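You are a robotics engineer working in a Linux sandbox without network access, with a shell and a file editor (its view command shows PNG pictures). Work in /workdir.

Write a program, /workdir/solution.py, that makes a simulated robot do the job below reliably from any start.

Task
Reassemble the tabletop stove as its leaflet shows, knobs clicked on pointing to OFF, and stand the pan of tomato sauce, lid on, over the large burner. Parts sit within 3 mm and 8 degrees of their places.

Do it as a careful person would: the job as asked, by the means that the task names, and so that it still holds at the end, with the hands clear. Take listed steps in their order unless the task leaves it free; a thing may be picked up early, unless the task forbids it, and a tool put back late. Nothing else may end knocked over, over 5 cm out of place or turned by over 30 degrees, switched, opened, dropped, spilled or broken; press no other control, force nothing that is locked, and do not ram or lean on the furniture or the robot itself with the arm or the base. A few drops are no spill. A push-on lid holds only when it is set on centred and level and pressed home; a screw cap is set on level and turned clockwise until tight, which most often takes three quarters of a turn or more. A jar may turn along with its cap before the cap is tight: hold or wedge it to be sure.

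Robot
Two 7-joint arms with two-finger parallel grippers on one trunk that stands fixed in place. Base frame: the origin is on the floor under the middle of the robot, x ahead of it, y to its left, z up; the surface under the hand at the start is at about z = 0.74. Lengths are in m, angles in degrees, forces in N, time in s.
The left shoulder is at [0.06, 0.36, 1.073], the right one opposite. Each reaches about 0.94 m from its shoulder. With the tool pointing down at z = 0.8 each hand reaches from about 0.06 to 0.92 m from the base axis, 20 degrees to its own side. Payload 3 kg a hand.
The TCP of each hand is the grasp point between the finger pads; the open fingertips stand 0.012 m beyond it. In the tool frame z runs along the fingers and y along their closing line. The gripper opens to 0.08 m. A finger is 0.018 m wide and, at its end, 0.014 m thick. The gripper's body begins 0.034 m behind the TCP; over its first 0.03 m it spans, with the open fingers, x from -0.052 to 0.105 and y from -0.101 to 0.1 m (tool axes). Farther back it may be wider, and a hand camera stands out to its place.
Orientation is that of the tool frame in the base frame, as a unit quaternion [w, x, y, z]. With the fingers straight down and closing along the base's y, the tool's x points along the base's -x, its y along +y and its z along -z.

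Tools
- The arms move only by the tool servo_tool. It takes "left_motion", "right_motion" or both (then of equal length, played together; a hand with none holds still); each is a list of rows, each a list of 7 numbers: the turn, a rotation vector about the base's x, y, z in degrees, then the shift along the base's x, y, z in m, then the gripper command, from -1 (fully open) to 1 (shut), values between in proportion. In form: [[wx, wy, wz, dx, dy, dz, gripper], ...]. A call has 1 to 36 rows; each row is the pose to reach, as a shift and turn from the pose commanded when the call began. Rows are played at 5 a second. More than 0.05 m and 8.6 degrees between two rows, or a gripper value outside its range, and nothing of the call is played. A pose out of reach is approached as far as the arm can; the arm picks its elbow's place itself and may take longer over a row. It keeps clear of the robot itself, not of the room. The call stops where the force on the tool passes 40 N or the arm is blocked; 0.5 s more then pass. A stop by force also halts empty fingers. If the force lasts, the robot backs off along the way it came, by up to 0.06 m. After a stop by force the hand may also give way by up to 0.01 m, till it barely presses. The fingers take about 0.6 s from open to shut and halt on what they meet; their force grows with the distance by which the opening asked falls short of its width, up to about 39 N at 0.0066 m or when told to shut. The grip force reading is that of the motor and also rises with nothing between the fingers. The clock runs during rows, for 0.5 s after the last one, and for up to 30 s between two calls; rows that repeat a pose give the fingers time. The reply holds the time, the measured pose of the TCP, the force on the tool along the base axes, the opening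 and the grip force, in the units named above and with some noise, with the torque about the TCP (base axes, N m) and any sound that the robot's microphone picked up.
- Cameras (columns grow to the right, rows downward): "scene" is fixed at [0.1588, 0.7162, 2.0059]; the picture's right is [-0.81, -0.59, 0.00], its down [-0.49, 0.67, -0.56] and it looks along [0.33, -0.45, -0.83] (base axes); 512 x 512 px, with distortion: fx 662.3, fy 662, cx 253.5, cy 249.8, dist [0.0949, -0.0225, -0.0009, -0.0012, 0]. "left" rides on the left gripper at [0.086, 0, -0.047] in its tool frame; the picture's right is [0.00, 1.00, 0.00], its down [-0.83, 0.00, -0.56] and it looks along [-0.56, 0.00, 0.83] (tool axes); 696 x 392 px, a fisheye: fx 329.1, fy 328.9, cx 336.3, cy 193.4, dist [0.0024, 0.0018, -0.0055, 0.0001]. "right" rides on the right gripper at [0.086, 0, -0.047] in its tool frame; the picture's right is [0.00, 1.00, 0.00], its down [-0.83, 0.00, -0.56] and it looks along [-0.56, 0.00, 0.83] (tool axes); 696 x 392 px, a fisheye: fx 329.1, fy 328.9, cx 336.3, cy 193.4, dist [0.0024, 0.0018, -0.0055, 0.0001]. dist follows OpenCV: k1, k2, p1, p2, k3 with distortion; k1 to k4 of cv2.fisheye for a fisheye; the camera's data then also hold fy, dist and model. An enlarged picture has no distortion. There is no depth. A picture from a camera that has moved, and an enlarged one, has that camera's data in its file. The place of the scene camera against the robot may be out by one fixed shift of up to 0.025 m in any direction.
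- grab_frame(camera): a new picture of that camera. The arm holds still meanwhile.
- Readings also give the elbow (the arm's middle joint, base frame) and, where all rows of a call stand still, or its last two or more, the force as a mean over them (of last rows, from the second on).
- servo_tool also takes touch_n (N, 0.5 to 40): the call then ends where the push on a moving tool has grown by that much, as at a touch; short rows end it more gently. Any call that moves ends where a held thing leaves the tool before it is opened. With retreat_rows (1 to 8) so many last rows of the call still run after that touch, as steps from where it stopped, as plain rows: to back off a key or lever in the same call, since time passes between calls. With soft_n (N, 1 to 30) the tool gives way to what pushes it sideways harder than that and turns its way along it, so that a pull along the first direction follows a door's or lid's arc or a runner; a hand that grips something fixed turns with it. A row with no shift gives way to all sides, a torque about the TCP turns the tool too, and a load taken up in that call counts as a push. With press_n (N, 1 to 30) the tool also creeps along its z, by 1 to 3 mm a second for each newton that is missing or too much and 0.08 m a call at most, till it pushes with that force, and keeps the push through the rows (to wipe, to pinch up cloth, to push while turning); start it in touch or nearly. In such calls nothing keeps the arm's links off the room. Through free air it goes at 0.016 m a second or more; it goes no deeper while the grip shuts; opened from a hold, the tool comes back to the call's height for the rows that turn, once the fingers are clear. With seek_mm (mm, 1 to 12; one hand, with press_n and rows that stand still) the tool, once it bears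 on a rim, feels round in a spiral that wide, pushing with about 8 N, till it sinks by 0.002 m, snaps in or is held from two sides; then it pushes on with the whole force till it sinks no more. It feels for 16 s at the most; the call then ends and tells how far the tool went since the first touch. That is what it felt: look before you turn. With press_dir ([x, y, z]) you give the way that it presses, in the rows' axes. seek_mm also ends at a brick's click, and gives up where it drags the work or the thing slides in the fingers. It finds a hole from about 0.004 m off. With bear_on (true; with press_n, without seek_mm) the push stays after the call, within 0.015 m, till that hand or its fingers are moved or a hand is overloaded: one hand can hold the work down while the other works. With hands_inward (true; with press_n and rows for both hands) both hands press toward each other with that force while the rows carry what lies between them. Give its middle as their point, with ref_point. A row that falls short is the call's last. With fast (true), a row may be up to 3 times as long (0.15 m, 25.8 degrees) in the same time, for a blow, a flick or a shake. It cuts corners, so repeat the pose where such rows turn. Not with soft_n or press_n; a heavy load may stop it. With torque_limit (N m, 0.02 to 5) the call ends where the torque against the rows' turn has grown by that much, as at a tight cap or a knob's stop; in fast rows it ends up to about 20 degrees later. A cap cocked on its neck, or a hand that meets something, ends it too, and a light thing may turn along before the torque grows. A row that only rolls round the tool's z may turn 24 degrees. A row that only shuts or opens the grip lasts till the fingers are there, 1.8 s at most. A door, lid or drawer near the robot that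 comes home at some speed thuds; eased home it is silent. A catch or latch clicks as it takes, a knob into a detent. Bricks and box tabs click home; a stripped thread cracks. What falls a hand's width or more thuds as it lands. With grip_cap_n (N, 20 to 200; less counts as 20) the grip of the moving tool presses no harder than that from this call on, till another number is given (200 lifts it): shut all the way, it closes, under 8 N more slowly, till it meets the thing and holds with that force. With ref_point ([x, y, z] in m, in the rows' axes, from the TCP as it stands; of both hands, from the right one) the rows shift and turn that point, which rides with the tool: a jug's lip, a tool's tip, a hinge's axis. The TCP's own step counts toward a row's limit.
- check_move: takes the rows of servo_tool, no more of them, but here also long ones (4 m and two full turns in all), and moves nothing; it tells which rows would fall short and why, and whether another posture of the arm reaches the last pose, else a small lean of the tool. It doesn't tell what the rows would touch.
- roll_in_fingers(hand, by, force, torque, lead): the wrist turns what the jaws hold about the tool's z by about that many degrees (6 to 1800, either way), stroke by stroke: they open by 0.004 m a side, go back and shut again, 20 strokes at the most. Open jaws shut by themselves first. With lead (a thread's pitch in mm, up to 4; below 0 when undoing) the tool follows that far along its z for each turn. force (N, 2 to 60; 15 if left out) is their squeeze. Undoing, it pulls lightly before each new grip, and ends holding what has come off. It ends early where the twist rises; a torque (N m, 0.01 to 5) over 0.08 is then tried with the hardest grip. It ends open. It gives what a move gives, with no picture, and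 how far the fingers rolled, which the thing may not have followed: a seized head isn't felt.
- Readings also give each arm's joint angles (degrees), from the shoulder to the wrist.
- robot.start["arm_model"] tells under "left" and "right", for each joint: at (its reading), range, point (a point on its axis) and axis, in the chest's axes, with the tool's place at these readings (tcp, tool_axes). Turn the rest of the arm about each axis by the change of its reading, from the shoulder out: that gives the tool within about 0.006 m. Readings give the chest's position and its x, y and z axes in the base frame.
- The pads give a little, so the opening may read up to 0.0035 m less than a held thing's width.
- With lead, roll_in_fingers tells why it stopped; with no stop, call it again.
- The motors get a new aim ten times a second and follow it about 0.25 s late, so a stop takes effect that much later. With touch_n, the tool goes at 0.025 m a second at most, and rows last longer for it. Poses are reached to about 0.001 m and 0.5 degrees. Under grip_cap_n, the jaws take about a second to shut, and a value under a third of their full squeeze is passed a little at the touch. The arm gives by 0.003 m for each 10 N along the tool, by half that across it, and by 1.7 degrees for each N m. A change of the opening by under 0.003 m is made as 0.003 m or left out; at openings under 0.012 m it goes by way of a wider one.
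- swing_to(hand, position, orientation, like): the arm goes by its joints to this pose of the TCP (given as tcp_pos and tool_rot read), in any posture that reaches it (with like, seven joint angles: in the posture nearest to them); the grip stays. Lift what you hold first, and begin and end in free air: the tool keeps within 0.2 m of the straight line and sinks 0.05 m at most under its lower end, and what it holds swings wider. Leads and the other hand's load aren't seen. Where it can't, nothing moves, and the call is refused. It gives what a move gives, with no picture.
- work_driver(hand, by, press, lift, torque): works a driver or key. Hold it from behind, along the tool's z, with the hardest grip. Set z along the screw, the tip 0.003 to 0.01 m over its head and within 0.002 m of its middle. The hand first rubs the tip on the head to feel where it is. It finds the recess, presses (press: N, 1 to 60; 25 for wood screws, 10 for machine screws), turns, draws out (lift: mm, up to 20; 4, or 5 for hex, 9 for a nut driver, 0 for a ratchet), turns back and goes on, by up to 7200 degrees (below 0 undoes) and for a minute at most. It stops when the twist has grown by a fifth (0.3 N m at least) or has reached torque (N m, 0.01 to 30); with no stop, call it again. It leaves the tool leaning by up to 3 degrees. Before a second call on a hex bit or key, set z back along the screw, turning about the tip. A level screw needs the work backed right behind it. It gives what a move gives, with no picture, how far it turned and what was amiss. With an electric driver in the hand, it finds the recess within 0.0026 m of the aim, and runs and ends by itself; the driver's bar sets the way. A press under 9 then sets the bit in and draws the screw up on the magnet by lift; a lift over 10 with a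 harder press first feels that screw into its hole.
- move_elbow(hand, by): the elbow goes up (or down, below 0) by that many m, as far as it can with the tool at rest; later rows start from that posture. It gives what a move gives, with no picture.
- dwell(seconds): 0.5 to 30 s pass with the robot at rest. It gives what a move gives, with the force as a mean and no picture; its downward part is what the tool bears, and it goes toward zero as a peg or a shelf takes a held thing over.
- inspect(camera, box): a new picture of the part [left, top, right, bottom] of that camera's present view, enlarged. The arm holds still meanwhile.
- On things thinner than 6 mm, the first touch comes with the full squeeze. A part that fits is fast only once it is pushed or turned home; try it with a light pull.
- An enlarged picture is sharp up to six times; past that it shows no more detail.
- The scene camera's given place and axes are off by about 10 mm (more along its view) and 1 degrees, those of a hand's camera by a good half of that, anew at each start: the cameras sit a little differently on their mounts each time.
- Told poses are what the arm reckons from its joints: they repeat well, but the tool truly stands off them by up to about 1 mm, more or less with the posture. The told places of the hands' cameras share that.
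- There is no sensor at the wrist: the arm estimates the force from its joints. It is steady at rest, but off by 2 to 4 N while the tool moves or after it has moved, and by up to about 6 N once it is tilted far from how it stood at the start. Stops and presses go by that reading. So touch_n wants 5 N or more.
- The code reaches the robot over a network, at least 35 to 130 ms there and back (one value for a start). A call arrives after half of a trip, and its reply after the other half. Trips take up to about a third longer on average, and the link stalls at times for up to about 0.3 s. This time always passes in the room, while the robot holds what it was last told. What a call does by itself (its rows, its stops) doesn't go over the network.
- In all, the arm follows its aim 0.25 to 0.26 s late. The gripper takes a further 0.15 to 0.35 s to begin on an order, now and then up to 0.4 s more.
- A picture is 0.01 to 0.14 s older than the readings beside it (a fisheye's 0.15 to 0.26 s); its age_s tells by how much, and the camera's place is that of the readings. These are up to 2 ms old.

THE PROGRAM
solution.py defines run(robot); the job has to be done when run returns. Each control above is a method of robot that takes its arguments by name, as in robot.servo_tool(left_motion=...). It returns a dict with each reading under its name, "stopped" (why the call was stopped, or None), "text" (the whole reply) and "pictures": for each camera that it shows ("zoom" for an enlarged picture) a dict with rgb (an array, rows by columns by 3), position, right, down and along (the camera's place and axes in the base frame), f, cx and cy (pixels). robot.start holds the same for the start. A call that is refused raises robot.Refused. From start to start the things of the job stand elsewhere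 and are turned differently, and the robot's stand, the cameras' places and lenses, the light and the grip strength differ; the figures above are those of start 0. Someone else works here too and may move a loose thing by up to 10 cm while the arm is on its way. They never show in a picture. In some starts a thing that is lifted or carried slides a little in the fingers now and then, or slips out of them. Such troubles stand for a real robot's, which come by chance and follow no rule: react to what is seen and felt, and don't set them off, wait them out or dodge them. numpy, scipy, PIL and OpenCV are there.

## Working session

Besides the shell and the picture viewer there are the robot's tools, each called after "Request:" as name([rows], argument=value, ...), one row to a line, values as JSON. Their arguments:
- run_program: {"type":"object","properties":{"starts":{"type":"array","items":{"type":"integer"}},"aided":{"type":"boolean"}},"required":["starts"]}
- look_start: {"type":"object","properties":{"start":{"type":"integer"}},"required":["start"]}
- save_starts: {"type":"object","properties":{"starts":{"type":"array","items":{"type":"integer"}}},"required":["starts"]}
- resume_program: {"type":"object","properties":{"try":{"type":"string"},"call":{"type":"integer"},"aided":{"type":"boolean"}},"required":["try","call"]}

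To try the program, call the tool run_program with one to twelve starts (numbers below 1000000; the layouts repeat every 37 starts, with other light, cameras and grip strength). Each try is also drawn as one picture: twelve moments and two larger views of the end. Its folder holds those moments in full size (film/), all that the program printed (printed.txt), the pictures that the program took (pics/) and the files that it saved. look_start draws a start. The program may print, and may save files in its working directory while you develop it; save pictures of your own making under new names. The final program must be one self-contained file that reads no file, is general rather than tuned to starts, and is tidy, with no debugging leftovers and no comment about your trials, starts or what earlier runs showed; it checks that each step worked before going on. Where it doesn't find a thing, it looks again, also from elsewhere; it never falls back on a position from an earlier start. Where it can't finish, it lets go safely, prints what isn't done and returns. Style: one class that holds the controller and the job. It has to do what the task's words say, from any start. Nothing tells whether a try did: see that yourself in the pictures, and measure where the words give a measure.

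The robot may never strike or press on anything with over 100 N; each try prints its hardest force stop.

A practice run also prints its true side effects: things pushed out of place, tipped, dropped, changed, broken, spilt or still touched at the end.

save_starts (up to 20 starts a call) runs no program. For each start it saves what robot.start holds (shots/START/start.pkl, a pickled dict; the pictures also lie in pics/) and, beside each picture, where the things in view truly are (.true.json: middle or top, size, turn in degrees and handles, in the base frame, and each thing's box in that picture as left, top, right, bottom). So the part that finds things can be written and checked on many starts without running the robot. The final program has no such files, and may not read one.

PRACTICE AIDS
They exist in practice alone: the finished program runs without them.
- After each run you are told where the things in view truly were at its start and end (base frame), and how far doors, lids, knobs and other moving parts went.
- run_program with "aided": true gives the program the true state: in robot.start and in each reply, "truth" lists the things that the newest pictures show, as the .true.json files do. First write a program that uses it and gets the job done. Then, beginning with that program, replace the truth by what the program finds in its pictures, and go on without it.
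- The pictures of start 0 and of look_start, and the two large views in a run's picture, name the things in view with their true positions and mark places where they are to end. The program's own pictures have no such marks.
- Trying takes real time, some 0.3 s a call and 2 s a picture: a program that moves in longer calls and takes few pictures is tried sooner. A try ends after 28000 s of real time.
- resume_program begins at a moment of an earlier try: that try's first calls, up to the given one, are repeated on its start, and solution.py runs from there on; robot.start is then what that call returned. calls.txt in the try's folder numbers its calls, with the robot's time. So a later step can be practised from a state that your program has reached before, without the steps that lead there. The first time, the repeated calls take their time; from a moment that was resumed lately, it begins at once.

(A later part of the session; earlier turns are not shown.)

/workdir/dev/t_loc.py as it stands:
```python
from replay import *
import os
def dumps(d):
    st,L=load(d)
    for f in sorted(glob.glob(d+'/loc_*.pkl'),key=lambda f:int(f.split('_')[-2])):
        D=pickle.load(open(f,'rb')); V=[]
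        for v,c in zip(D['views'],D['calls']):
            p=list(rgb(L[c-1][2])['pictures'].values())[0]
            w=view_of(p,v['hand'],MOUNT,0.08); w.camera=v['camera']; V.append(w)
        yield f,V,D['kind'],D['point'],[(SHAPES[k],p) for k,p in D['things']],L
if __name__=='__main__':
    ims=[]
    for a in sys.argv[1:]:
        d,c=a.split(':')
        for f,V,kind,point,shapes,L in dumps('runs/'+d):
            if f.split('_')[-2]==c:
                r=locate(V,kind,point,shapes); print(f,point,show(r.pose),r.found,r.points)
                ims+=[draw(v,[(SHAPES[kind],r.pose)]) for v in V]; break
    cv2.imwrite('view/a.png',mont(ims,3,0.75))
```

Request:
run_program(starts=[214,215,216,217,218,219,220,221,222,223,224,225])

```text
start 214: the program ran to its end; ended at 971 s after 492 calls; force stops 0; side effects: none; picture: runs/024_start214/film.png
truly, at the start (base frame, m): tabletop stove middle [0.646, -0.116, 0.779], turned -90.0 degrees; mixer tube middle [0.779, 0.121, 0.755], turned -94.0 degrees; large burner crown middle [0.726, 0.343, 0.749], turned -70.0 degrees; large flame cap middle [0.807, -0.145, 0.745], turned -87.0 degrees; pan stand middle [0.599, 0.206, 0.766], turned -79.0 degrees; mixer tube middle [0.781, 0.062, 0.755], turned -88.0 degrees; medium burner crown middle [0.931, 0.305, 0.749], turned -135.0 degrees; medium flame cap middle [0.798, -0.237, 0.745], turned -95.0 degrees; pan stand middle [0.76, 0.215, 0.766], turned -94.0 degrees; mixer tube middle [0.785, -0.032, 0.755], turned -68.0 degrees; small burner crown middle [0.737, 0.429, 0.749], turned -7.0 degrees; small flame cap middle [0.79, -0.316, 0.745], turned -90.0 degrees; pan stand middle [0.577, 0.396, 0.766], turned -116.0 degrees; small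 sauce pan middle [0.861, -0.497, 0.762], turned -101.0 degrees; pan lid middle [0.674, -0.449, 0.759], turned -92.0 degrees; control knob middle [0.504, -0.392, 0.752], turned -113.0 degrees
truly, at the end (base frame, m): tabletop stove middle [0.646, -0.116, 0.779], turned -90.0 degrees; large burner crown middle [0.67, 0.028, 0.815], turned -90.0 degrees; large flame cap middle [0.675, 0.029, 0.826], turned -96.0 degrees; pan stand middle [0.675, -0.261, 0.816], turned -90.0 degrees; medium burner crown middle [0.67, -0.116, 0.815], turned -91.0 degrees; medium flame cap middle [0.674, -0.116, 0.826], turned -94.0 degrees; pan stand middle [0.675, -0.117, 0.816], turned -90.0 degrees; small burner crown middle [0.67, -0.262, 0.815], turned -90.0 degrees; small flame cap middle [0.675, -0.262, 0.826], turned -110.0 degrees; pan stand middle [0.674, 0.029, 0.816], turned 180.0 degrees; small sauce pan middle [0.656, 0.079, 0.864], turned 110.0 degrees; pan lid middle [0.674, 0.029, 0.9], turned -89.0 degrees; control knob middle [0.572, 0.028, 0.805], turned -90.0 degrees; control knob middle [0.572, -0.117, 0.805], turned -90.0 degrees; control knob middle [0.573, -0.262, 0.805], turned -90.0 degrees; jar lid middle [0.57, 0.603, 0.747], turned -90.0 degrees
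Setback: the large cap slipped out of the fingers.
Setback: something has been moved.
The stove is assembled and the lidded pan stands on it.

start 215: the program ran to its end; ended at 815 s after 440 calls; force stops 0; side effects: none; picture: runs/024_start215/film.png
truly, at the start (base frame, m): tabletop stove middle [0.602, -0.093, 0.779], turned -91.0 degrees; mixer tube middle [0.835, 0.045, 0.755], turned -121.0 degrees; large burner crown middle [0.655, 0.358, 0.749], turned -33.0 degrees; large flame cap middle [0.788, -0.116, 0.745], turned -105.0 degrees; pan stand middle [0.525, 0.218, 0.766], turned -100.0 degrees; mixer tube middle [0.752, -0.011, 0.755], turned -109.0 degrees; medium burner crown middle [0.787, 0.341, 0.749], turned -112.0 degrees; medium flame cap middle [0.781, -0.228, 0.745], turned -96.0 degrees; pan stand middle [0.79, 0.207, 0.766], turned -91.0 degrees; mixer tube middle [0.81, -0.035, 0.755], turned -106.0 degrees; small burner crown middle [0.894, 0.323, 0.749], turned -27.0 degrees; small flame cap middle [0.749, -0.319, 0.745], turned -94.0 degrees; pan stand middle [0.509, 0.398, 0.766], turned -84.0 degrees; small sauce pan middle [0.826, -0.507, 0.762], turned -91.0 degrees; pan lid middle [0.672, -0.474, 0.759], turned -91.0 degrees; control knob middle [0.49, -0.355, 0.752], turned -46.0 degrees
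truly, at the end (base frame, m): tabletop stove middle [0.602, -0.093, 0.779], turned -91.0 degrees; large burner crown middle [0.63, 0.051, 0.815], turned -90.0 degrees; large flame cap middle [0.635, 0.05, 0.826], turned -115.0 degrees; pan stand middle [0.628, -0.239, 0.816], turned -91.0 degrees; medium burner crown middle [0.627, -0.094, 0.815], turned -91.0 degrees; medium flame cap middle [0.632, -0.094, 0.826], turned -107.0 degrees; pan stand middle [0.633, 0.051, 0.816], turned -91.0 degrees; small burner crown middle [0.623, -0.239, 0.815], turned -91.0 degrees; small flame cap middle [0.628, -0.239, 0.826], turned -95.0 degrees; pan stand middle [0.63, -0.095, 0.816], turned -91.0 degrees; small sauce pan middle [0.617, 0.102, 0.864], turned 109.0 degrees; pan lid middle [0.634, 0.051, 0.9], turned -92.0 degrees; control knob middle [0.528, -0.092, 0.805], turned -92.0 degrees; control knob middle [0.531, 0.053, 0.805], turned -91.0 degrees; control knob middle [0.525, -0.237, 0.805], turned -91.0 degrees; jar lid middle [0.57, 0.603, 0.747], turned -90.0 degrees
Setback: the hand met something on its way down to the small crown.
The stove is assembled and the lidded pan stands on it.

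start 216: the program ran to its end; ended at 841 s after 437 calls; force stops 0; side effects: none; picture: runs/024_start216/film.png
truly, at the start (base frame, m): tabletop stove middle [0.636, -0.1, 0.779], turned -94.0 degrees; mixer tube middle [0.837, 0.064, 0.755], turned -88.0 degrees; large burner crown middle [0.665, 0.376, 0.749], turned -105.0 degrees; large flame cap middle [0.817, -0.124, 0.745], turned -87.0 degrees; pan stand middle [0.606, 0.205, 0.766], turned -88.0 degrees; mixer tube middle [0.833, -0.017, 0.755], turned -78.0 degrees; medium burner crown middle [0.88, 0.338, 0.749], turned -115.0 degrees; medium flame cap middle [0.8, -0.213, 0.745], turned -86.0 degrees; pan stand middle [0.756, 0.219, 0.766], turned -85.0 degrees; mixer tube middle [0.78, -0.042, 0.755], turned -80.0 degrees; small burner crown middle [0.802, 0.432, 0.749], turned -30.0 degrees; small flame cap middle [0.822, -0.291, 0.745], turned -79.0 degrees; pan stand middle [0.515, 0.385, 0.766], turned -88.0 degrees; small sauce pan middle [0.898, -0.489, 0.762], turned -112.0 degrees; pan lid middle [0.685, -0.468, 0.759], turned -92.0 degrees; control knob middle [0.45, -0.33, 0.752], turned -96.0 degrees
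truly, at the end (base frame, m): tabletop stove middle [0.636, -0.1, 0.779], turned -94.0 degrees; large burner crown middle [0.669, 0.044, 0.815], turned -93.0 degrees; large flame cap middle [0.674, 0.044, 0.826], turned -150.0 degrees; pan stand middle [0.655, -0.247, 0.816], turned -94.0 degrees; medium burner crown middle [0.659, -0.102, 0.815], turned -94.0 degrees; medium flame cap middle [0.664, -0.102, 0.826], turned -90.0 degrees; pan stand middle [0.672, 0.043, 0.816], turned -94.0 degrees; small burner crown middle [0.65, -0.246, 0.815], turned -93.0 degrees; small flame cap middle [0.655, -0.246, 0.826], turned -92.0 degrees; pan stand middle [0.664, -0.102, 0.816], turned -94.0 degrees; small sauce pan middle [0.658, 0.095, 0.864], turned 106.0 degrees; pan lid middle [0.674, 0.043, 0.9], turned -95.0 degrees; control knob middle [0.571, 0.05, 0.805], turned -94.0 degrees; control knob middle [0.562, -0.095, 0.805], turned -94.0 degrees; control knob middle [0.553, -0.24, 0.805], turned -94.0 degrees; jar lid middle [0.57, 0.603, 0.747], turned -90.0 degrees
Setback: the medium crown is not between the fingers.
The stove is assembled and the lidded pan stands on it.

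start 217: the program ran to its end; ended at 867 s after 452 calls; force stops 0; side effects: none; picture: runs/024_start217/film.png
truly, at the start (base frame, m): tabletop stove middle [0.645, -0.125, 0.779], turned -89.0 degrees; mixer tube middle [0.804, 0.065, 0.755], turned -84.0 degrees; large burner crown middle [0.707, 0.382, 0.749], turned -101.0 degrees; large flame cap middle [0.81, -0.135, 0.745], turned -90.0 degrees; pan stand middle [0.553, 0.193, 0.766], turned -88.0 degrees; mixer tube middle [0.827, 0.035, 0.755], turned -89.0 degrees; medium burner crown middle [0.918, 0.272, 0.749], turned -157.0 degrees; medium flame cap middle [0.804, -0.238, 0.745], turned -91.0 degrees; pan stand middle [0.719, 0.2, 0.766], turned -84.0 degrees; mixer tube middle [0.791, -0.018, 0.755], turned -125.0 degrees; small burner crown middle [0.822, 0.396, 0.749], turned -5.0 degrees; small flame cap middle [0.793, -0.314, 0.745], turned -93.0 degrees; pan stand middle [0.537, 0.374, 0.766], turned -71.0 degrees; small sauce pan middle [0.893, -0.523, 0.762], turned -99.0 degrees; pan lid middle [0.683, -0.471, 0.759], turned -83.0 degrees; control knob middle [0.434, -0.263, 0.752], turned -39.0 degrees
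truly, at the end (base frame, m): tabletop stove middle [0.645, -0.125, 0.779], turned -89.0 degrees; large burner crown middle [0.668, 0.021, 0.815], turned -89.0 degrees; large flame cap middle [0.672, 0.021, 0.826], turned -29.0 degrees; pan stand middle [0.676, -0.269, 0.816], turned -90.0 degrees; medium burner crown middle [0.668, -0.124, 0.815], turned -89.0 degrees; medium flame cap middle [0.673, -0.124, 0.826], turned -111.0 degrees; pan stand middle [0.671, 0.021, 0.816], turned -90.0 degrees; small burner crown middle [0.67, -0.269, 0.815], turned -89.0 degrees; small flame cap middle [0.675, -0.269, 0.826], turned -102.0 degrees; pan stand middle [0.674, -0.124, 0.816], turned -89.0 degrees; small sauce pan middle [0.652, 0.072, 0.864], turned 111.0 degrees; pan lid middle [0.672, 0.021, 0.9], turned -82.0 degrees; control knob middle [0.571, -0.126, 0.805], turned -90.0 degrees; control knob middle [0.573, -0.271, 0.805], turned -89.0 degrees; control knob middle [0.569, 0.019, 0.805], turned -89.0 degrees; jar lid middle [0.57, 0.603, 0.747], turned -90.0 degrees
Setback: the stand slipped out of the fingers.
The stove is assembled and the lidded pan stands on it.

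start 218: the program ran to its end; ended at 782 s after 425 calls; force stops 0; side effects: none; picture: runs/024_start218/film.png
truly, at the start (base frame, m): tabletop stove middle [0.622, -0.102, 0.779], turned -84.0 degrees; mixer tube middle [0.788, 0.105, 0.755], turned -118.0 degrees; large burner crown middle [0.7, 0.38, 0.749], turned -94.0 degrees; large flame cap middle [0.806, -0.124, 0.745], turned -70.0 degrees; pan stand middle [0.576, 0.217, 0.766], turned -86.0 degrees; mixer tube middle [0.816, -0.056, 0.755], turned -120.0 degrees; medium burner crown middle [0.891, 0.259, 0.749], turned -158.0 degrees; medium flame cap middle [0.811, -0.208, 0.745], turned -94.0 degrees; pan stand middle [0.736, 0.218, 0.766], turned -89.0 degrees; mixer tube middle [0.797, 0.035, 0.755], turned -95.0 degrees; small burner crown middle [0.791, 0.325, 0.749], turned -14.0 degrees; small flame cap middle [0.813, -0.295, 0.745], turned -86.0 degrees; pan stand middle [0.582, 0.363, 0.766], turned -89.0 degrees; small sauce pan middle [0.86, -0.498, 0.762], turned -101.0 degrees; pan lid middle [0.677, -0.45, 0.759], turned -90.0 degrees; control knob middle [0.487, -0.373, 0.752], turned -96.0 degrees
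truly, at the end (base frame, m): tabletop stove middle [0.622, -0.102, 0.779], turned -84.0 degrees; large burner crown middle [0.631, 0.045, 0.815], turned -84.0 degrees; large flame cap middle [0.636, 0.045, 0.826], turned -75.0 degrees; pan stand middle [0.664, -0.243, 0.816], turned -85.0 degrees; medium burner crown middle [0.645, -0.1, 0.815], turned -84.0 degrees; medium flame cap middle [0.649, -0.1, 0.826], turned -129.0 degrees; pan stand middle [0.635, 0.046, 0.816], turned -85.0 degrees; small burner crown middle [0.66, -0.244, 0.815], turned -84.0 degrees; small flame cap middle [0.665, -0.243, 0.826], turned -90.0 degrees; pan stand middle [0.649, -0.099, 0.816], turned -85.0 degrees; small sauce pan middle [0.612, 0.095, 0.864], turned 115.0 degrees; pan lid middle [0.635, 0.046, 0.9], turned -95.0 degrees; control knob middle [0.534, 0.035, 0.805], turned -85.0 degrees; control knob middle [0.548, -0.109, 0.805], turned -85.0 degrees; control knob middle [0.562, -0.253, 0.805], turned -85.0 degrees
The stove is assembled and the lidded pan stands on it.

start 219: the program ran to its end; ended at 863 s after 460 calls; force stops 0; side effects: none; picture: runs/024_start219/film.png
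truly, at the start (base frame, m): tabletop stove middle [0.59, -0.116, 0.779], turned -88.0 degrees; mixer tube middle [0.737, 0.048, 0.755], turned -59.0 degrees; large burner crown middle [0.717, 0.327, 0.749], turned -84.0 degrees; large flame cap middle [0.79, -0.136, 0.745], turned -75.0 degrees; pan stand middle [0.598, 0.207, 0.766], turned -86.0 degrees; mixer tube middle [0.822, 0.038, 0.755], turned -121.0 degrees; medium burner crown middle [0.824, 0.33, 0.749], turned -107.0 degrees; medium flame cap middle [0.751, -0.234, 0.745], turned -99.0 degrees; pan stand middle [0.805, 0.193, 0.766], turned -95.0 degrees; mixer tube middle [0.782, -0.051, 0.755], turned -63.0 degrees; small burner crown middle [0.735, 0.434, 0.749], turned -38.0 degrees; small flame cap middle [0.819, -0.252, 0.745], turned -82.0 degrees; pan stand middle [0.579, 0.393, 0.766], turned -72.0 degrees; small sauce pan middle [0.89, -0.506, 0.762], turned -109.0 degrees; pan lid middle [0.689, -0.441, 0.759], turned -88.0 degrees; control knob middle [0.547, -0.38, 0.752], turned -54.0 degrees
truly, at the end (base frame, m): tabletop stove middle [0.59, -0.116, 0.779], turned -88.0 degrees; large burner crown middle [0.608, 0.029, 0.815], turned -88.0 degrees; large flame cap middle [0.613, 0.03, 0.826], turned -113.0 degrees; pan stand middle [0.623, -0.26, 0.816], turned -88.0 degrees; medium burner crown middle [0.613, -0.114, 0.815], turned -88.0 degrees; medium flame cap middle [0.618, -0.114, 0.826], turned -107.0 degrees; pan stand middle [0.613, 0.031, 0.816], turned -88.0 degrees; small burner crown middle [0.618, -0.26, 0.815], turned -88.0 degrees; small flame cap middle [0.623, -0.26, 0.826], turned -90.0 degrees; pan stand middle [0.618, -0.115, 0.816], turned -88.0 degrees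; small sauce pan middle [0.593, 0.08, 0.864], turned 112.0 degrees; pan lid middle [0.613, 0.03, 0.9], turned -92.0 degrees; control knob middle [0.516, -0.118, 0.805], turned -88.0 degrees; control knob middle [0.521, -0.263, 0.805], turned -88.0 degrees; control knob middle [0.511, 0.027, 0.805], turned -88.0 degrees; jar lid middle [0.57, 0.603, 0.747], turned -90.0 degrees
Setback: the lid slipped out of the fingers.
Setback: the lid slipped out of the fingers.
The stove is assembled and the lidded pan stands on it.

start 220: the program ran to its end; ended at 761 s after 416 calls; force stops 0; side effects: none; picture: runs/024_start220/film.png
truly, at the start (base frame, m): tabletop stove middle [0.595, -0.097, 0.779], turned -93.0 degrees; mixer tube middle [0.821, 0.099, 0.755], turned -73.0 degrees; large burner crown middle [0.699, 0.384, 0.749], turned -95.0 degrees; large flame cap middle [0.771, -0.133, 0.745], turned -118.0 degrees; pan stand middle [0.565, 0.214, 0.766], turned -100.0 degrees; mixer tube middle [0.781, 0.074, 0.755], turned -83.0 degrees; medium burner crown middle [0.889, 0.238, 0.749], turned -145.0 degrees; medium flame cap middle [0.793, -0.229, 0.745], turned -118.0 degrees; pan stand middle [0.761, 0.21, 0.766], turned -94.0 degrees; mixer tube middle [0.748, -0.027, 0.755], turned -93.0 degrees; small burner crown middle [0.851, 0.401, 0.749], turned -1.0 degrees; small flame cap middle [0.757, -0.312, 0.745], turned -74.0 degrees; pan stand middle [0.583, 0.391, 0.766], turned -89.0 degrees; small sauce pan middle [0.848, -0.494, 0.762], turned -106.0 degrees; pan lid middle [0.674, -0.465, 0.759], turned -88.0 degrees; control knob middle [0.509, -0.398, 0.752], turned -68.0 degrees
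truly, at the end (base frame, m): tabletop stove middle [0.595, -0.097, 0.779], turned -93.0 degrees; large burner crown middle [0.627, 0.047, 0.815], turned -93.0 degrees; large flame cap middle [0.632, 0.046, 0.826], turned -111.0 degrees; pan stand middle [0.614, -0.244, 0.816], turned -94.0 degrees; medium burner crown middle [0.618, -0.098, 0.815], turned -93.0 degrees; medium flame cap middle [0.623, -0.099, 0.826], turned -130.0 degrees; pan stand middle [0.623, -0.098, 0.816], turned -93.0 degrees; small burner crown middle [0.61, -0.243, 0.815], turned -93.0 degrees; small flame cap middle [0.615, -0.243, 0.826], turned -76.0 degrees; pan stand middle [0.631, 0.046, 0.816], turned -94.0 degrees; small sauce pan middle [0.615, 0.098, 0.864], turned 106.0 degrees; pan lid middle [0.631, 0.046, 0.9], turned -92.0 degrees; control knob middle [0.521, -0.093, 0.805], turned -93.0 degrees; control knob middle [0.512, -0.237, 0.805], turned -93.0 degrees; control knob middle [0.529, 0.052, 0.805], turned -93.0 degrees; jar lid middle [0.57, 0.603, 0.747], turned -90.0 degrees
The stove is assembled and the lidded pan stands on it.

start 221: the program ran to its end; ended at 830 s after 445 calls; force stops 0; side effects: none; picture: runs/024_start221/film.png
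truly, at the start (base frame, m): tabletop stove middle [0.605, -0.105, 0.779], turned -94.0 degrees; mixer tube middle [0.693, 0.151, 0.755], turned -73.0 degrees; large burner crown middle [0.617, 0.326, 0.749], turned -85.0 degrees; large flame cap middle [0.797, -0.083, 0.745], turned -68.0 degrees; pan stand middle [0.546, 0.208, 0.766], turned -93.0 degrees; mixer tube middle [0.815, 0.073, 0.755], turned -110.0 degrees; medium burner crown middle [0.913, 0.333, 0.749], turned -147.0 degrees; medium flame cap middle [0.799, -0.225, 0.745], turned -110.0 degrees; pan stand middle [0.812, 0.212, 0.766], turned -83.0 degrees; mixer tube middle [0.755, 0.063, 0.755], turned -83.0 degrees; small burner crown middle [0.73, 0.387, 0.749], turned -5.0 degrees; small flame cap middle [0.767, -0.3, 0.745], turned -90.0 degrees; pan stand middle [0.487, 0.376, 0.766], turned -76.0 degrees; small sauce pan middle [0.895, -0.491, 0.762], turned -117.0 degrees; pan lid middle [0.682, -0.451, 0.759], turned -91.0 degrees; control knob middle [0.429, -0.34, 0.752], turned -46.0 degrees
truly, at the end (base frame, m): tabletop stove middle [0.605, -0.105, 0.779], turned -94.0 degrees; large burner crown middle [0.638, 0.038, 0.815], turned -94.0 degrees; large flame cap middle [0.643, 0.038, 0.826], turned -81.0 degrees; pan stand middle [0.624, -0.251, 0.816], turned -94.0 degrees; medium burner crown middle [0.628, -0.106, 0.815], turned -94.0 degrees; medium flame cap middle [0.634, -0.106, 0.826], turned -93.0 degrees; pan stand middle [0.642, 0.038, 0.816], turned -93.0 degrees; small burner crown middle [0.619, -0.251, 0.815], turned -94.0 degrees; small flame cap middle [0.624, -0.251, 0.826], turned -94.0 degrees; pan stand middle [0.633, -0.106, 0.816], turned -94.0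 degrees; small sauce pan middle [0.627, 0.09, 0.864], turned 106.0 degrees; pan lid middle [0.643, 0.038, 0.9], turned -94.0 degrees; control knob middle [0.54, 0.045, 0.805], turned -94.0 degrees; control knob middle [0.531, -0.1, 0.805], turned -94.0 degrees; control knob middle [0.521, -0.245, 0.805], turned -94.0 degrees; screw band middle [0.666, 0.52, 0.75], turned -90.0 degrees
Setback: something has been moved.
The stove is assembled and the lidded pan stands on it.

start 222: the program ran to its end; ended at 805 s after 438 calls; force stops 0; side effects: none; picture: runs/024_start222/film.png
truly, at the start (base frame, m): tabletop stove middle [0.613, -0.115, 0.779], turned -94.0 degrees; mixer tube middle [0.781, 0.072, 0.755], turned -96.0 degrees; large burner crown middle [0.707, 0.379, 0.749], turned -98.0 degrees; large flame cap middle [0.804, -0.128, 0.745], turned -94.0 degrees; pan stand middle [0.607, 0.212, 0.766], turned -79.0 degrees; mixer tube middle [0.803, -0.055, 0.755], turned -60.0 degrees; medium burner crown middle [0.914, 0.283, 0.749], turned -129.0 degrees; medium flame cap middle [0.785, -0.228, 0.745], turned -79.0 degrees; pan stand middle [0.762, 0.194, 0.766], turned -84.0 degrees; mixer tube middle [0.788, 0.001, 0.755], turned -116.0 degrees; small burner crown middle [0.85, 0.411, 0.749], turned -57.0 degrees; small flame cap middle [0.821, -0.312, 0.745], turned -98.0 degrees; pan stand middle [0.495, 0.39, 0.766], turned -82.0 degrees; small sauce pan middle [0.841, -0.489, 0.762], turned -96.0 degrees; pan lid middle [0.671, -0.462, 0.759], turned -91.0 degrees; control knob middle [0.49, -0.383, 0.752], turned -80.0 degrees
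truly, at the end (base frame, m): tabletop stove middle [0.613, -0.115, 0.779], turned -94.0 degrees; large burner crown middle [0.647, 0.028, 0.815], turned -94.0 degrees; large flame cap middle [0.651, 0.028, 0.826], turned -99.0 degrees; pan stand middle [0.632, -0.262, 0.816], turned -94.0 degrees; medium burner crown middle [0.637, -0.117, 0.815], turned -94.0 degrees; medium flame cap middle [0.642, -0.118, 0.826], turned -123.0 degrees; pan stand middle [0.651, 0.026, 0.816], turned -94.0 degrees; small burner crown middle [0.627, -0.261, 0.815], turned -94.0 degrees; small flame cap middle [0.631, -0.262, 0.826], turned -112.0 degrees; pan stand middle [0.641, -0.118, 0.816], turned -94.0 degrees; small sauce pan middle [0.636, 0.078, 0.864], turned 106.0 degrees; pan lid middle [0.652, 0.025, 0.9], turned -95.0 degrees; control knob middle [0.539, -0.11, 0.805], turned -94.0 degrees; control knob middle [0.549, 0.034, 0.805], turned -94.0 degrees; control knob middle [0.529, -0.255, 0.805], turned -94.0 degrees; jar lid middle [0.57, 0.603, 0.747], turned -90.0 degrees
The stove is assembled and the lidded pan stands on it.

start 223: the program ran to its end; ended at 819 s after 448 calls; force stops 0; side effects: none; picture: runs/024_start223/film.png
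truly, at the start (base frame, m): tabletop stove middle [0.587, -0.126, 0.779], turned -90.0 degrees; mixer tube middle [0.737, 0.037, 0.755], turned -78.0 degrees; large burner crown middle [0.714, 0.334, 0.749], turned -74.0 degrees; large flame cap middle [0.788, -0.137, 0.745], turned -103.0 degrees; pan stand middle [0.611, 0.186, 0.766], turned -84.0 degrees; mixer tube middle [0.782, 0.076, 0.755], turned -111.0 degrees; medium burner crown middle [0.905, 0.33, 0.749], turned -125.0 degrees; medium flame cap middle [0.77, -0.238, 0.745], turned -71.0 degrees; pan stand middle [0.833, 0.191, 0.766], turned -69.0 degrees; mixer tube middle [0.825, -0.066, 0.755], turned -92.0 degrees; small burner crown middle [0.739, 0.434, 0.749], turned -54.0 degrees; small flame cap middle [0.794, -0.308, 0.745], turned -90.0 degrees; pan stand middle [0.568, 0.349, 0.766], turned -88.0 degrees; small sauce pan middle [0.881, -0.492, 0.762], turned -107.0 degrees; pan lid middle [0.684, -0.444, 0.759], turned -92.0 degrees; control knob middle [0.552, -0.39, 0.752], turned -47.0 degrees
truly, at the end (base frame, m): tabletop stove middle [0.587, -0.126, 0.779], turned -90.0 degrees; large burner crown middle [0.609, 0.019, 0.815], turned -90.0 degrees; large flame cap middle [0.613, 0.02, 0.826], turned -83.0 degrees; pan stand middle [0.615, -0.127, 0.816], turned -89.0 degrees; medium burner crown middle [0.61, -0.126, 0.815], turned -90.0 degrees; medium flame cap middle [0.615, -0.127, 0.826], turned -91.0 degrees; pan stand middle [0.617, -0.272, 0.816], turned -90.0 degrees; small burner crown middle [0.611, -0.271, 0.815], turned -90.0 degrees; small flame cap middle [0.616, -0.271, 0.826], turned -89.0 degrees; pan stand middle [0.614, 0.019, 0.816], turned -90.0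 degrees; small sauce pan middle [0.595, 0.069, 0.864], turned 110.0 degrees; pan lid middle [0.615, 0.017, 0.9], turned -91.0 degrees; control knob middle [0.512, 0.018, 0.805], turned -90.0 degrees; control knob middle [0.513, -0.127, 0.805], turned -90.0 degrees; control knob middle [0.514, -0.272, 0.805], turned -90.0 degrees; jar lid middle [0.57, 0.603, 0.747], turned -90.0 degrees
Setback: the stand slipped out of the fingers.
The stove is assembled and the lidded pan stands on it.

start 224: the program ran to its end; ended at 779 s after 411 calls; force stops 0; side effects: none; picture: runs/024_start224/film.png
truly, at the start (base frame, m): tabletop stove middle [0.59, -0.111, 0.779], turned -94.0 degrees; mixer tube middle [0.835, 0.016, 0.755], turned -121.0 degrees; large burner crown middle [0.662, 0.382, 0.749], turned -80.0 degrees; large flame cap middle [0.788, -0.114, 0.745], turned -81.0 degrees; pan stand middle [0.604, 0.217, 0.766], turned -97.0 degrees; mixer tube middle [0.753, -0.002, 0.755], turned -55.0 degrees; medium burner crown middle [0.878, 0.308, 0.749], turned -128.0 degrees; medium flame cap middle [0.811, -0.207, 0.745], turned -112.0 degrees; pan stand middle [0.83, 0.184, 0.766], turned -83.0 degrees; mixer tube middle [0.795, 0.06, 0.755], turned -57.0 degrees; small burner crown middle [0.82, 0.434, 0.749], turned -52.0 degrees; small flame cap middle [0.755, -0.294, 0.745], turned -106.0 degrees; pan stand middle [0.542, 0.388, 0.766], turned -94.0 degrees; small sauce pan middle [0.894, -0.491, 0.762], turned -114.0 degrees; pan lid middle [0.681, -0.485, 0.759], turned -83.0 degrees; control knob middle [0.499, -0.381, 0.752], turned -57.0 degrees
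truly, at the end (base frame, m): tabletop stove middle [0.59, -0.111, 0.779], turned -94.0 degrees; large burner crown middle [0.624, 0.031, 0.815], turned -94.0 degrees; large flame cap middle [0.629, 0.03, 0.826], turned -75.0 degrees; pan stand middle [0.628, 0.031, 0.816], turned -94.0 degrees; medium burner crown middle [0.614, -0.113, 0.815], turned -94.0 degrees; medium flame cap middle [0.619, -0.113, 0.826], turned -94.0 degrees; pan stand middle [0.608, -0.258, 0.816], turned -94.0 degrees; small burner crown middle [0.604, -0.258, 0.815], turned -94.0 degrees; small flame cap middle [0.608, -0.258, 0.826], turned -110.0 degrees; pan stand middle [0.617, -0.113, 0.816], turned -94.0 degrees; small sauce pan middle [0.613, 0.083, 0.864], turned 106.0 degrees; pan lid middle [0.629, 0.031, 0.9], turned -86.0 degrees; control knob middle [0.526, 0.039, 0.805], turned -94.0 degrees; control knob middle [0.506, -0.251, 0.805], turned -94.0 degrees; control knob middle [0.516, -0.106, 0.805], turned -94.0 degrees; jar lid middle [0.57, 0.603, 0.747], turned -90.0 degrees
The stove is assembled and the lidded pan stands on it.

start 225: the program ran to its end; ended at 743 s after 210 calls; force stops 0; side effects: none; picture: runs/024_start225/film.png
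truly, at the start (base frame, m): tabletop stove middle [0.624, -0.117, 0.779], turned -86.0 degrees; mixer tube middle [0.815, 0.105, 0.755], turned -108.0 degrees; large burner crown middle [0.726, 0.343, 0.749], turned -70.0 degrees; large flame cap middle [0.819, -0.115, 0.745], turned -82.0 degrees; pan stand middle [0.575, 0.208, 0.766], turned -84.0 degrees; mixer tube middle [0.814, 0.04, 0.755], turned -88.0 degrees; medium burner crown middle [0.895, 0.299, 0.749], turned -108.0 degrees; medium flame cap middle [0.826, -0.199, 0.745], turned -98.0 degrees; pan stand middle [0.744, 0.227, 0.766], turned -90.0 degrees; mixer tube middle [0.806, -0.019, 0.755], turned -63.0 degrees; small burner crown middle [0.868, 0.415, 0.749], turned -40.0 degrees; small flame cap middle [0.782, -0.312, 0.745], turned -86.0 degrees; pan stand middle [0.58, 0.381, 0.766], turned -58.0 degrees; small sauce pan middle [0.825, -0.511, 0.762], turned -91.0 degrees; pan lid middle [0.673, -0.45, 0.759], turned -92.0 degrees; control knob middle [0.445, -0.356, 0.752], turned -43.0 degrees
truly, at the end (base frame, m): tabletop stove middle [0.624, -0.117, 0.779], turned -86.0 degrees; mixer tube middle [0.642, 0.03, 0.809], turned -104.0 degrees; large burner crown middle [0.726, 0.343, 0.749], turned -70.0 degrees; large flame cap middle [0.42, 0.181, 0.745], turned -92.0 degrees; pan stand middle [0.575, 0.208, 0.766], turned -84.0 degrees; mixer tube middle [0.652, -0.115, 0.809], turned -84.0 degrees; medium burner crown middle [0.895, 0.299, 0.749], turned -108.0 degrees; medium flame cap middle [0.826, -0.199, 0.745], turned -98.0 degrees; pan stand middle [0.744, 0.227, 0.766], turned -90.0 degrees; mixer tube middle [0.825, -0.012, 0.747], turned -65.0 degrees; small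 burner crown middle [0.868, 0.415, 0.749], turned -40.0 degrees; small flame cap middle [0.782, -0.312, 0.745], turned -86.0 degrees; pan stand middle [0.58, 0.381, 0.766], turned -58.0 degrees; small sauce pan middle [0.825, -0.511, 0.762], turned -91.0 degrees; pan lid middle [0.673, -0.45, 0.759], turned -92.0 degrees; control knob middle [0.445, -0.356, 0.752], turned -43.0 degrees
Setback: the tube slipped out of the fingers.
Setback: there is no way to carry the tube.
Setback: there is no way to carry the tube.
Setback: there is no way to carry the tube.
Setback: there is no way to carry the tube.
Setback: there is no way to carry the tube.
Setback: there is no way to carry the tube.
Setback: there is no way to carry the tube.
Setback: there is no way to carry the tube.
Setback: there is no way to carry the tube.
Setback: there is no way to carry the tube.
Setback: there is no way to carry the tube.
Setback: there is no way to carry the tube.
Setback: there is no way to carry the tube.
Setback: there is no way to carry the tube.
Setback: there is no way to carry the tube.
Setback: there is no way to carry the tube.
Not done. Still to be fitted: tube, large crown, medium crown, small crown, large cap, medium cap, small cap, knob, knob, knob, stand, stand, stand, pan, lid.
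```

```bash
cd /workdir && cp -r src bak/v8_src && sed -n '/slipped/,$p' runs/024_start225/dbg.txt | grep -v found | cut -c1-170 | head -50; grep -B8 -m1 slipped runs/024_start225/dbg.txt | cut -c1-170; cat dev/t_lying.py; cat dev/state.py
```

```text
[89] TROUBLE the tube slipped out of the fingers
[99] located tube [837.9  -6.5 746.2 -64.7  89.6] 0.81
[99]    still large cap False [-0.8 -0.5 -0.1] 1.1 0.94 321
[99]    still tube False [ 0.  -0.1 -0.5] 0.3 0.82 245
[99] clear tube [837.9  -6.5 746.9 -64.7  89.6] 8 inf
[99] clear large cap [ 818.5 -114.2  740.     0.     0. ] 5 1.5
[99] 220s large cap [ 818.5 -114.2  740.     0.     0. ] -> away right [160.  20.   0.] [  0.419   0.18    0.756 150.     20.      0.   ] 1.5
[101]    above [ 818.  -114.4  739.5    0.     0. ] 0.96 107 
[102]    short -0.0 off [-0.2 -0. ] push 1.3
[103]    close [ 818.3 -114.6  739.8   -0.     0.1] 0.91 107 off [-0.5  0.   0.2]
[104]    gap 0.0592 of 0.06
[109]    hold [ 0.1  0.1 -0.1] [-0.1  0.3 -0.3] 0.85 96
[111]    short -0.1 off [-0.3  1. ] push 0.3
[114] clear tube [837.9  -6.5 746.9 -64.7  89.6] 8 inf
[114] TROUBLE there is no way to carry the tube
[123] located tube [837.8  -6.2 746.3 114.6  90.2] 0.85
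[123]    still tube False [ 0.  -0.1 -0.5] 0.3 0.84 212
[123] clear tube [837.8  -6.2 747.  114.6  90.2] 8 inf
[123] TROUBLE there is no way to carry the tube
[130] located tube [837.7  -6.3 746.4 -64.5  90.2] 0.83
[130]    still tube False [-0.   0.  -0.5] 0.2 0.8 244
[130] clear tube [837.7  -6.3 747.  -64.5  90.2] 8 inf
[130] TROUBLE there is no way to carry the tube
[136] located tube [837.4  -6.2 746.4 -65.2  89.4] 0.81
[136]    still tube False [ 0.  -0.  -0.4] 0.2 0.8 245
[136] clear tube [837.4  -6.2 746.9 -65.2  89.4] 8 inf
[136] TROUBLE there is no way to carry the tube
[142] located tube [838.   -6.2 746.2 115.5  89.6] 0.83
[142]    still tube False [ 0.  -0.  -0.6] 0.2 0.82 246
[142] clear tube [838.   -6.2 746.9 115.5  89.6] 8 inf
[142] TROUBLE there is no way to carry the tube
[148] located tube [837.8  -6.6 746.6 -65.   89.5] 0.84
[148]    still tube False [ 0.  -0.  -0.2] 0.1 0.84 215
[148] clear tube [837.8  -6.6 746.9 -65.   89.5] 8 inf
[148] TROUBLE there is no way to carry the tube
[155] located tube [837.5  -6.3 746.3 115.5  89.7] 0.83
[155]    still tube False [ 0.   0.  -0.5] 0.2 0.82 245
[155] clear tube [837.5  -6.3 746.9 115.5  89.7] 8 inf
[155] TROUBLE there is no way to carry the tube
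[161] located tube [837.6  -6.5 746.7 118.1  89.3] 0.83
[161]    still tube False [ 0.  -0.  -0.2] 0.1 0.83 246
[161] clear tube [837.6  -6.5 746.9 118.1  89.3] 8 inf
[161] TROUBLE there is no way to carry the tube
[167] located tube [837.6  -6.1 746.6 119.1  89.5] 0.83
[167]    still tube False [ 0.  -0.  -0.2] 0.1 0.82 244
[167] clear tube [837.6  -6.1 746.9 119.1  89.5] 8 inf
[167] TROUBLE there is no way to carry the tube
[173] located tube [837.6  -6.1 746.1 -66.4  89.2] 0.82
[173]    still tube False [ 0.  -0.  -0.6] 0.3 0.81 245
[173] clear tube [837.6  -6.1 746.9 -66.4  89.2] 8 inf
[77]    base [-0.1  0.1 -0. ] 0.66 266
[77]    CHECK tube [ 0.7 -0.6 -0. ] [-0.2 -0.5  0. ] 0.81 61
[77] 170s tube [806.1 -18.7 740.   -0.    0. ] -> place right [170.  16.   0.] [ 0.663 -0.259  0.823 44.097 16.013 -0.008] 2.2
[83]    above [805.  -18.7 739.8  -0.    0. ] 0.84 81 
[84]    short 0.9 off [ 0.1 -0. ] push 0.3
[85]    close [805.4 -19.  739.7   0.    0.1] 0.95 81 off [-0.   0.2 -1. ]
[87]    gap 0.0132 of 0.014
[89]    ! the held thing left the tool; the commanded p None
[89] TROUBLE the tube slipped out of the fingers
from t_loc import *
import builtins
for f,V,kind,point,shapes,L in dumps('runs/017_start102'): break
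D=pickle.load(open(f,'rb'))
class R: start={}; Refused=Exception
job=StoveJob(R); job.stove.pose=D['things'][0][1]
for k,p in D['things'][1:]: [q for q in job.parts if q.kind==k and q.pose is None][0].pose=p
job.clutter[int((0.87-.3)/CELL):, int((-0.3+.72)/CELL):int((0.1+.72)/CELL)]=0.2
job.readings={'time_s':0}
tube=job.missing()[0]; rng=np.random.default_rng(1)
job.carry=lambda *a:None
def log(*a): 
    if a[0]!='clear': print('   ',*a[5:])
import lib; lib.log=log
for k in range(5):
    x,y=rng.uniform(0.45,0.84),rng.uniform(-0.3,0.15)
    h=max(heights_under(footprints(job.scene(tube)),np.array([x,y])),TABLE)
    if h>0.792: continue
    tube.pose=frame(x,y,h+0.007,rng.uniform(0,360),90)@frame(z=-0.0146,yaw=rng.uniform(0,360))
    t0=time.time(); print(show(tube.pose),round(np.degrees(np.arctan2(tube.pose[1,2],tube.pose[0,2])))); ok=job.clear_away([tube]); print('   ',ok,round(time.time()-t0))
print('knobs')
tube.pose=frame(0.8,0,TABLE)
S=job.stove.pose
for q in job.parts:
    b=q.kind.split()
    if b[-1] in('crown','cap'): q.pose=S@frame(BURNER_X*MM,SIZES[b[0]][1]*MM,(16 if b[-1]=='crown' else 31)*MM)
K=[q for q in job.parts if q.kind=='knob']; K[1].pose=S@frame(SPINDLE_X*MM,-0.145,0.002); K[2].pose=S@frame(SPINDLE_X*MM,0.145,0.002)
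for k in range(6):
    x,y=rng.uniform(0.42,0.6),rng.uniform(-0.55,-0.38)
    K[0].pose=frame(x,y,TABLE+0.0159,rng.uniform(0,360),90)@frame(z=-0.012,yaw=rng.uniform(0,360))
    t0=time.time(); print(show(K[0].pose),round(np.degrees(np.arctan2(K[0].pose[1,2],K[0].pose[0,2])))); ok=job.clear_away([K[0]]); print('   ',ok,round(time.time()-t0))
"""Replay a run up to a call with the run's own code and pickle the job state."""
import sys, types, pickle, glob, cv2, os
sys.path.insert(0,'/workdir/dev')
from replay import Fake, Done, load, rgb
def state(d, stop):
    f=f'/workdir/view/state_{os.path.basename(d)}_{stop}.pkl'
    if os.path.exists(f): return pickle.load(open(f,'rb'))
    src=open(d+'/solution.py').read().split('# ---- development only')[0]
    m={}; exec(src,m); m['log']=lambda *a:None; m['dump']=lambda *a:None; m['show']=lambda p:0
    R=Fake(d,stop); job=m['StoveJob'](R); R.job=job
    try: job.run()
    except Done: pass
    S={k:v for k,v in vars(job).items() if k!='robot'}; S['readings']={k:v for k,v in S['readings'].items() if k!='pictures'}
    pickle.dump(S,open(f,'wb')); return S
```

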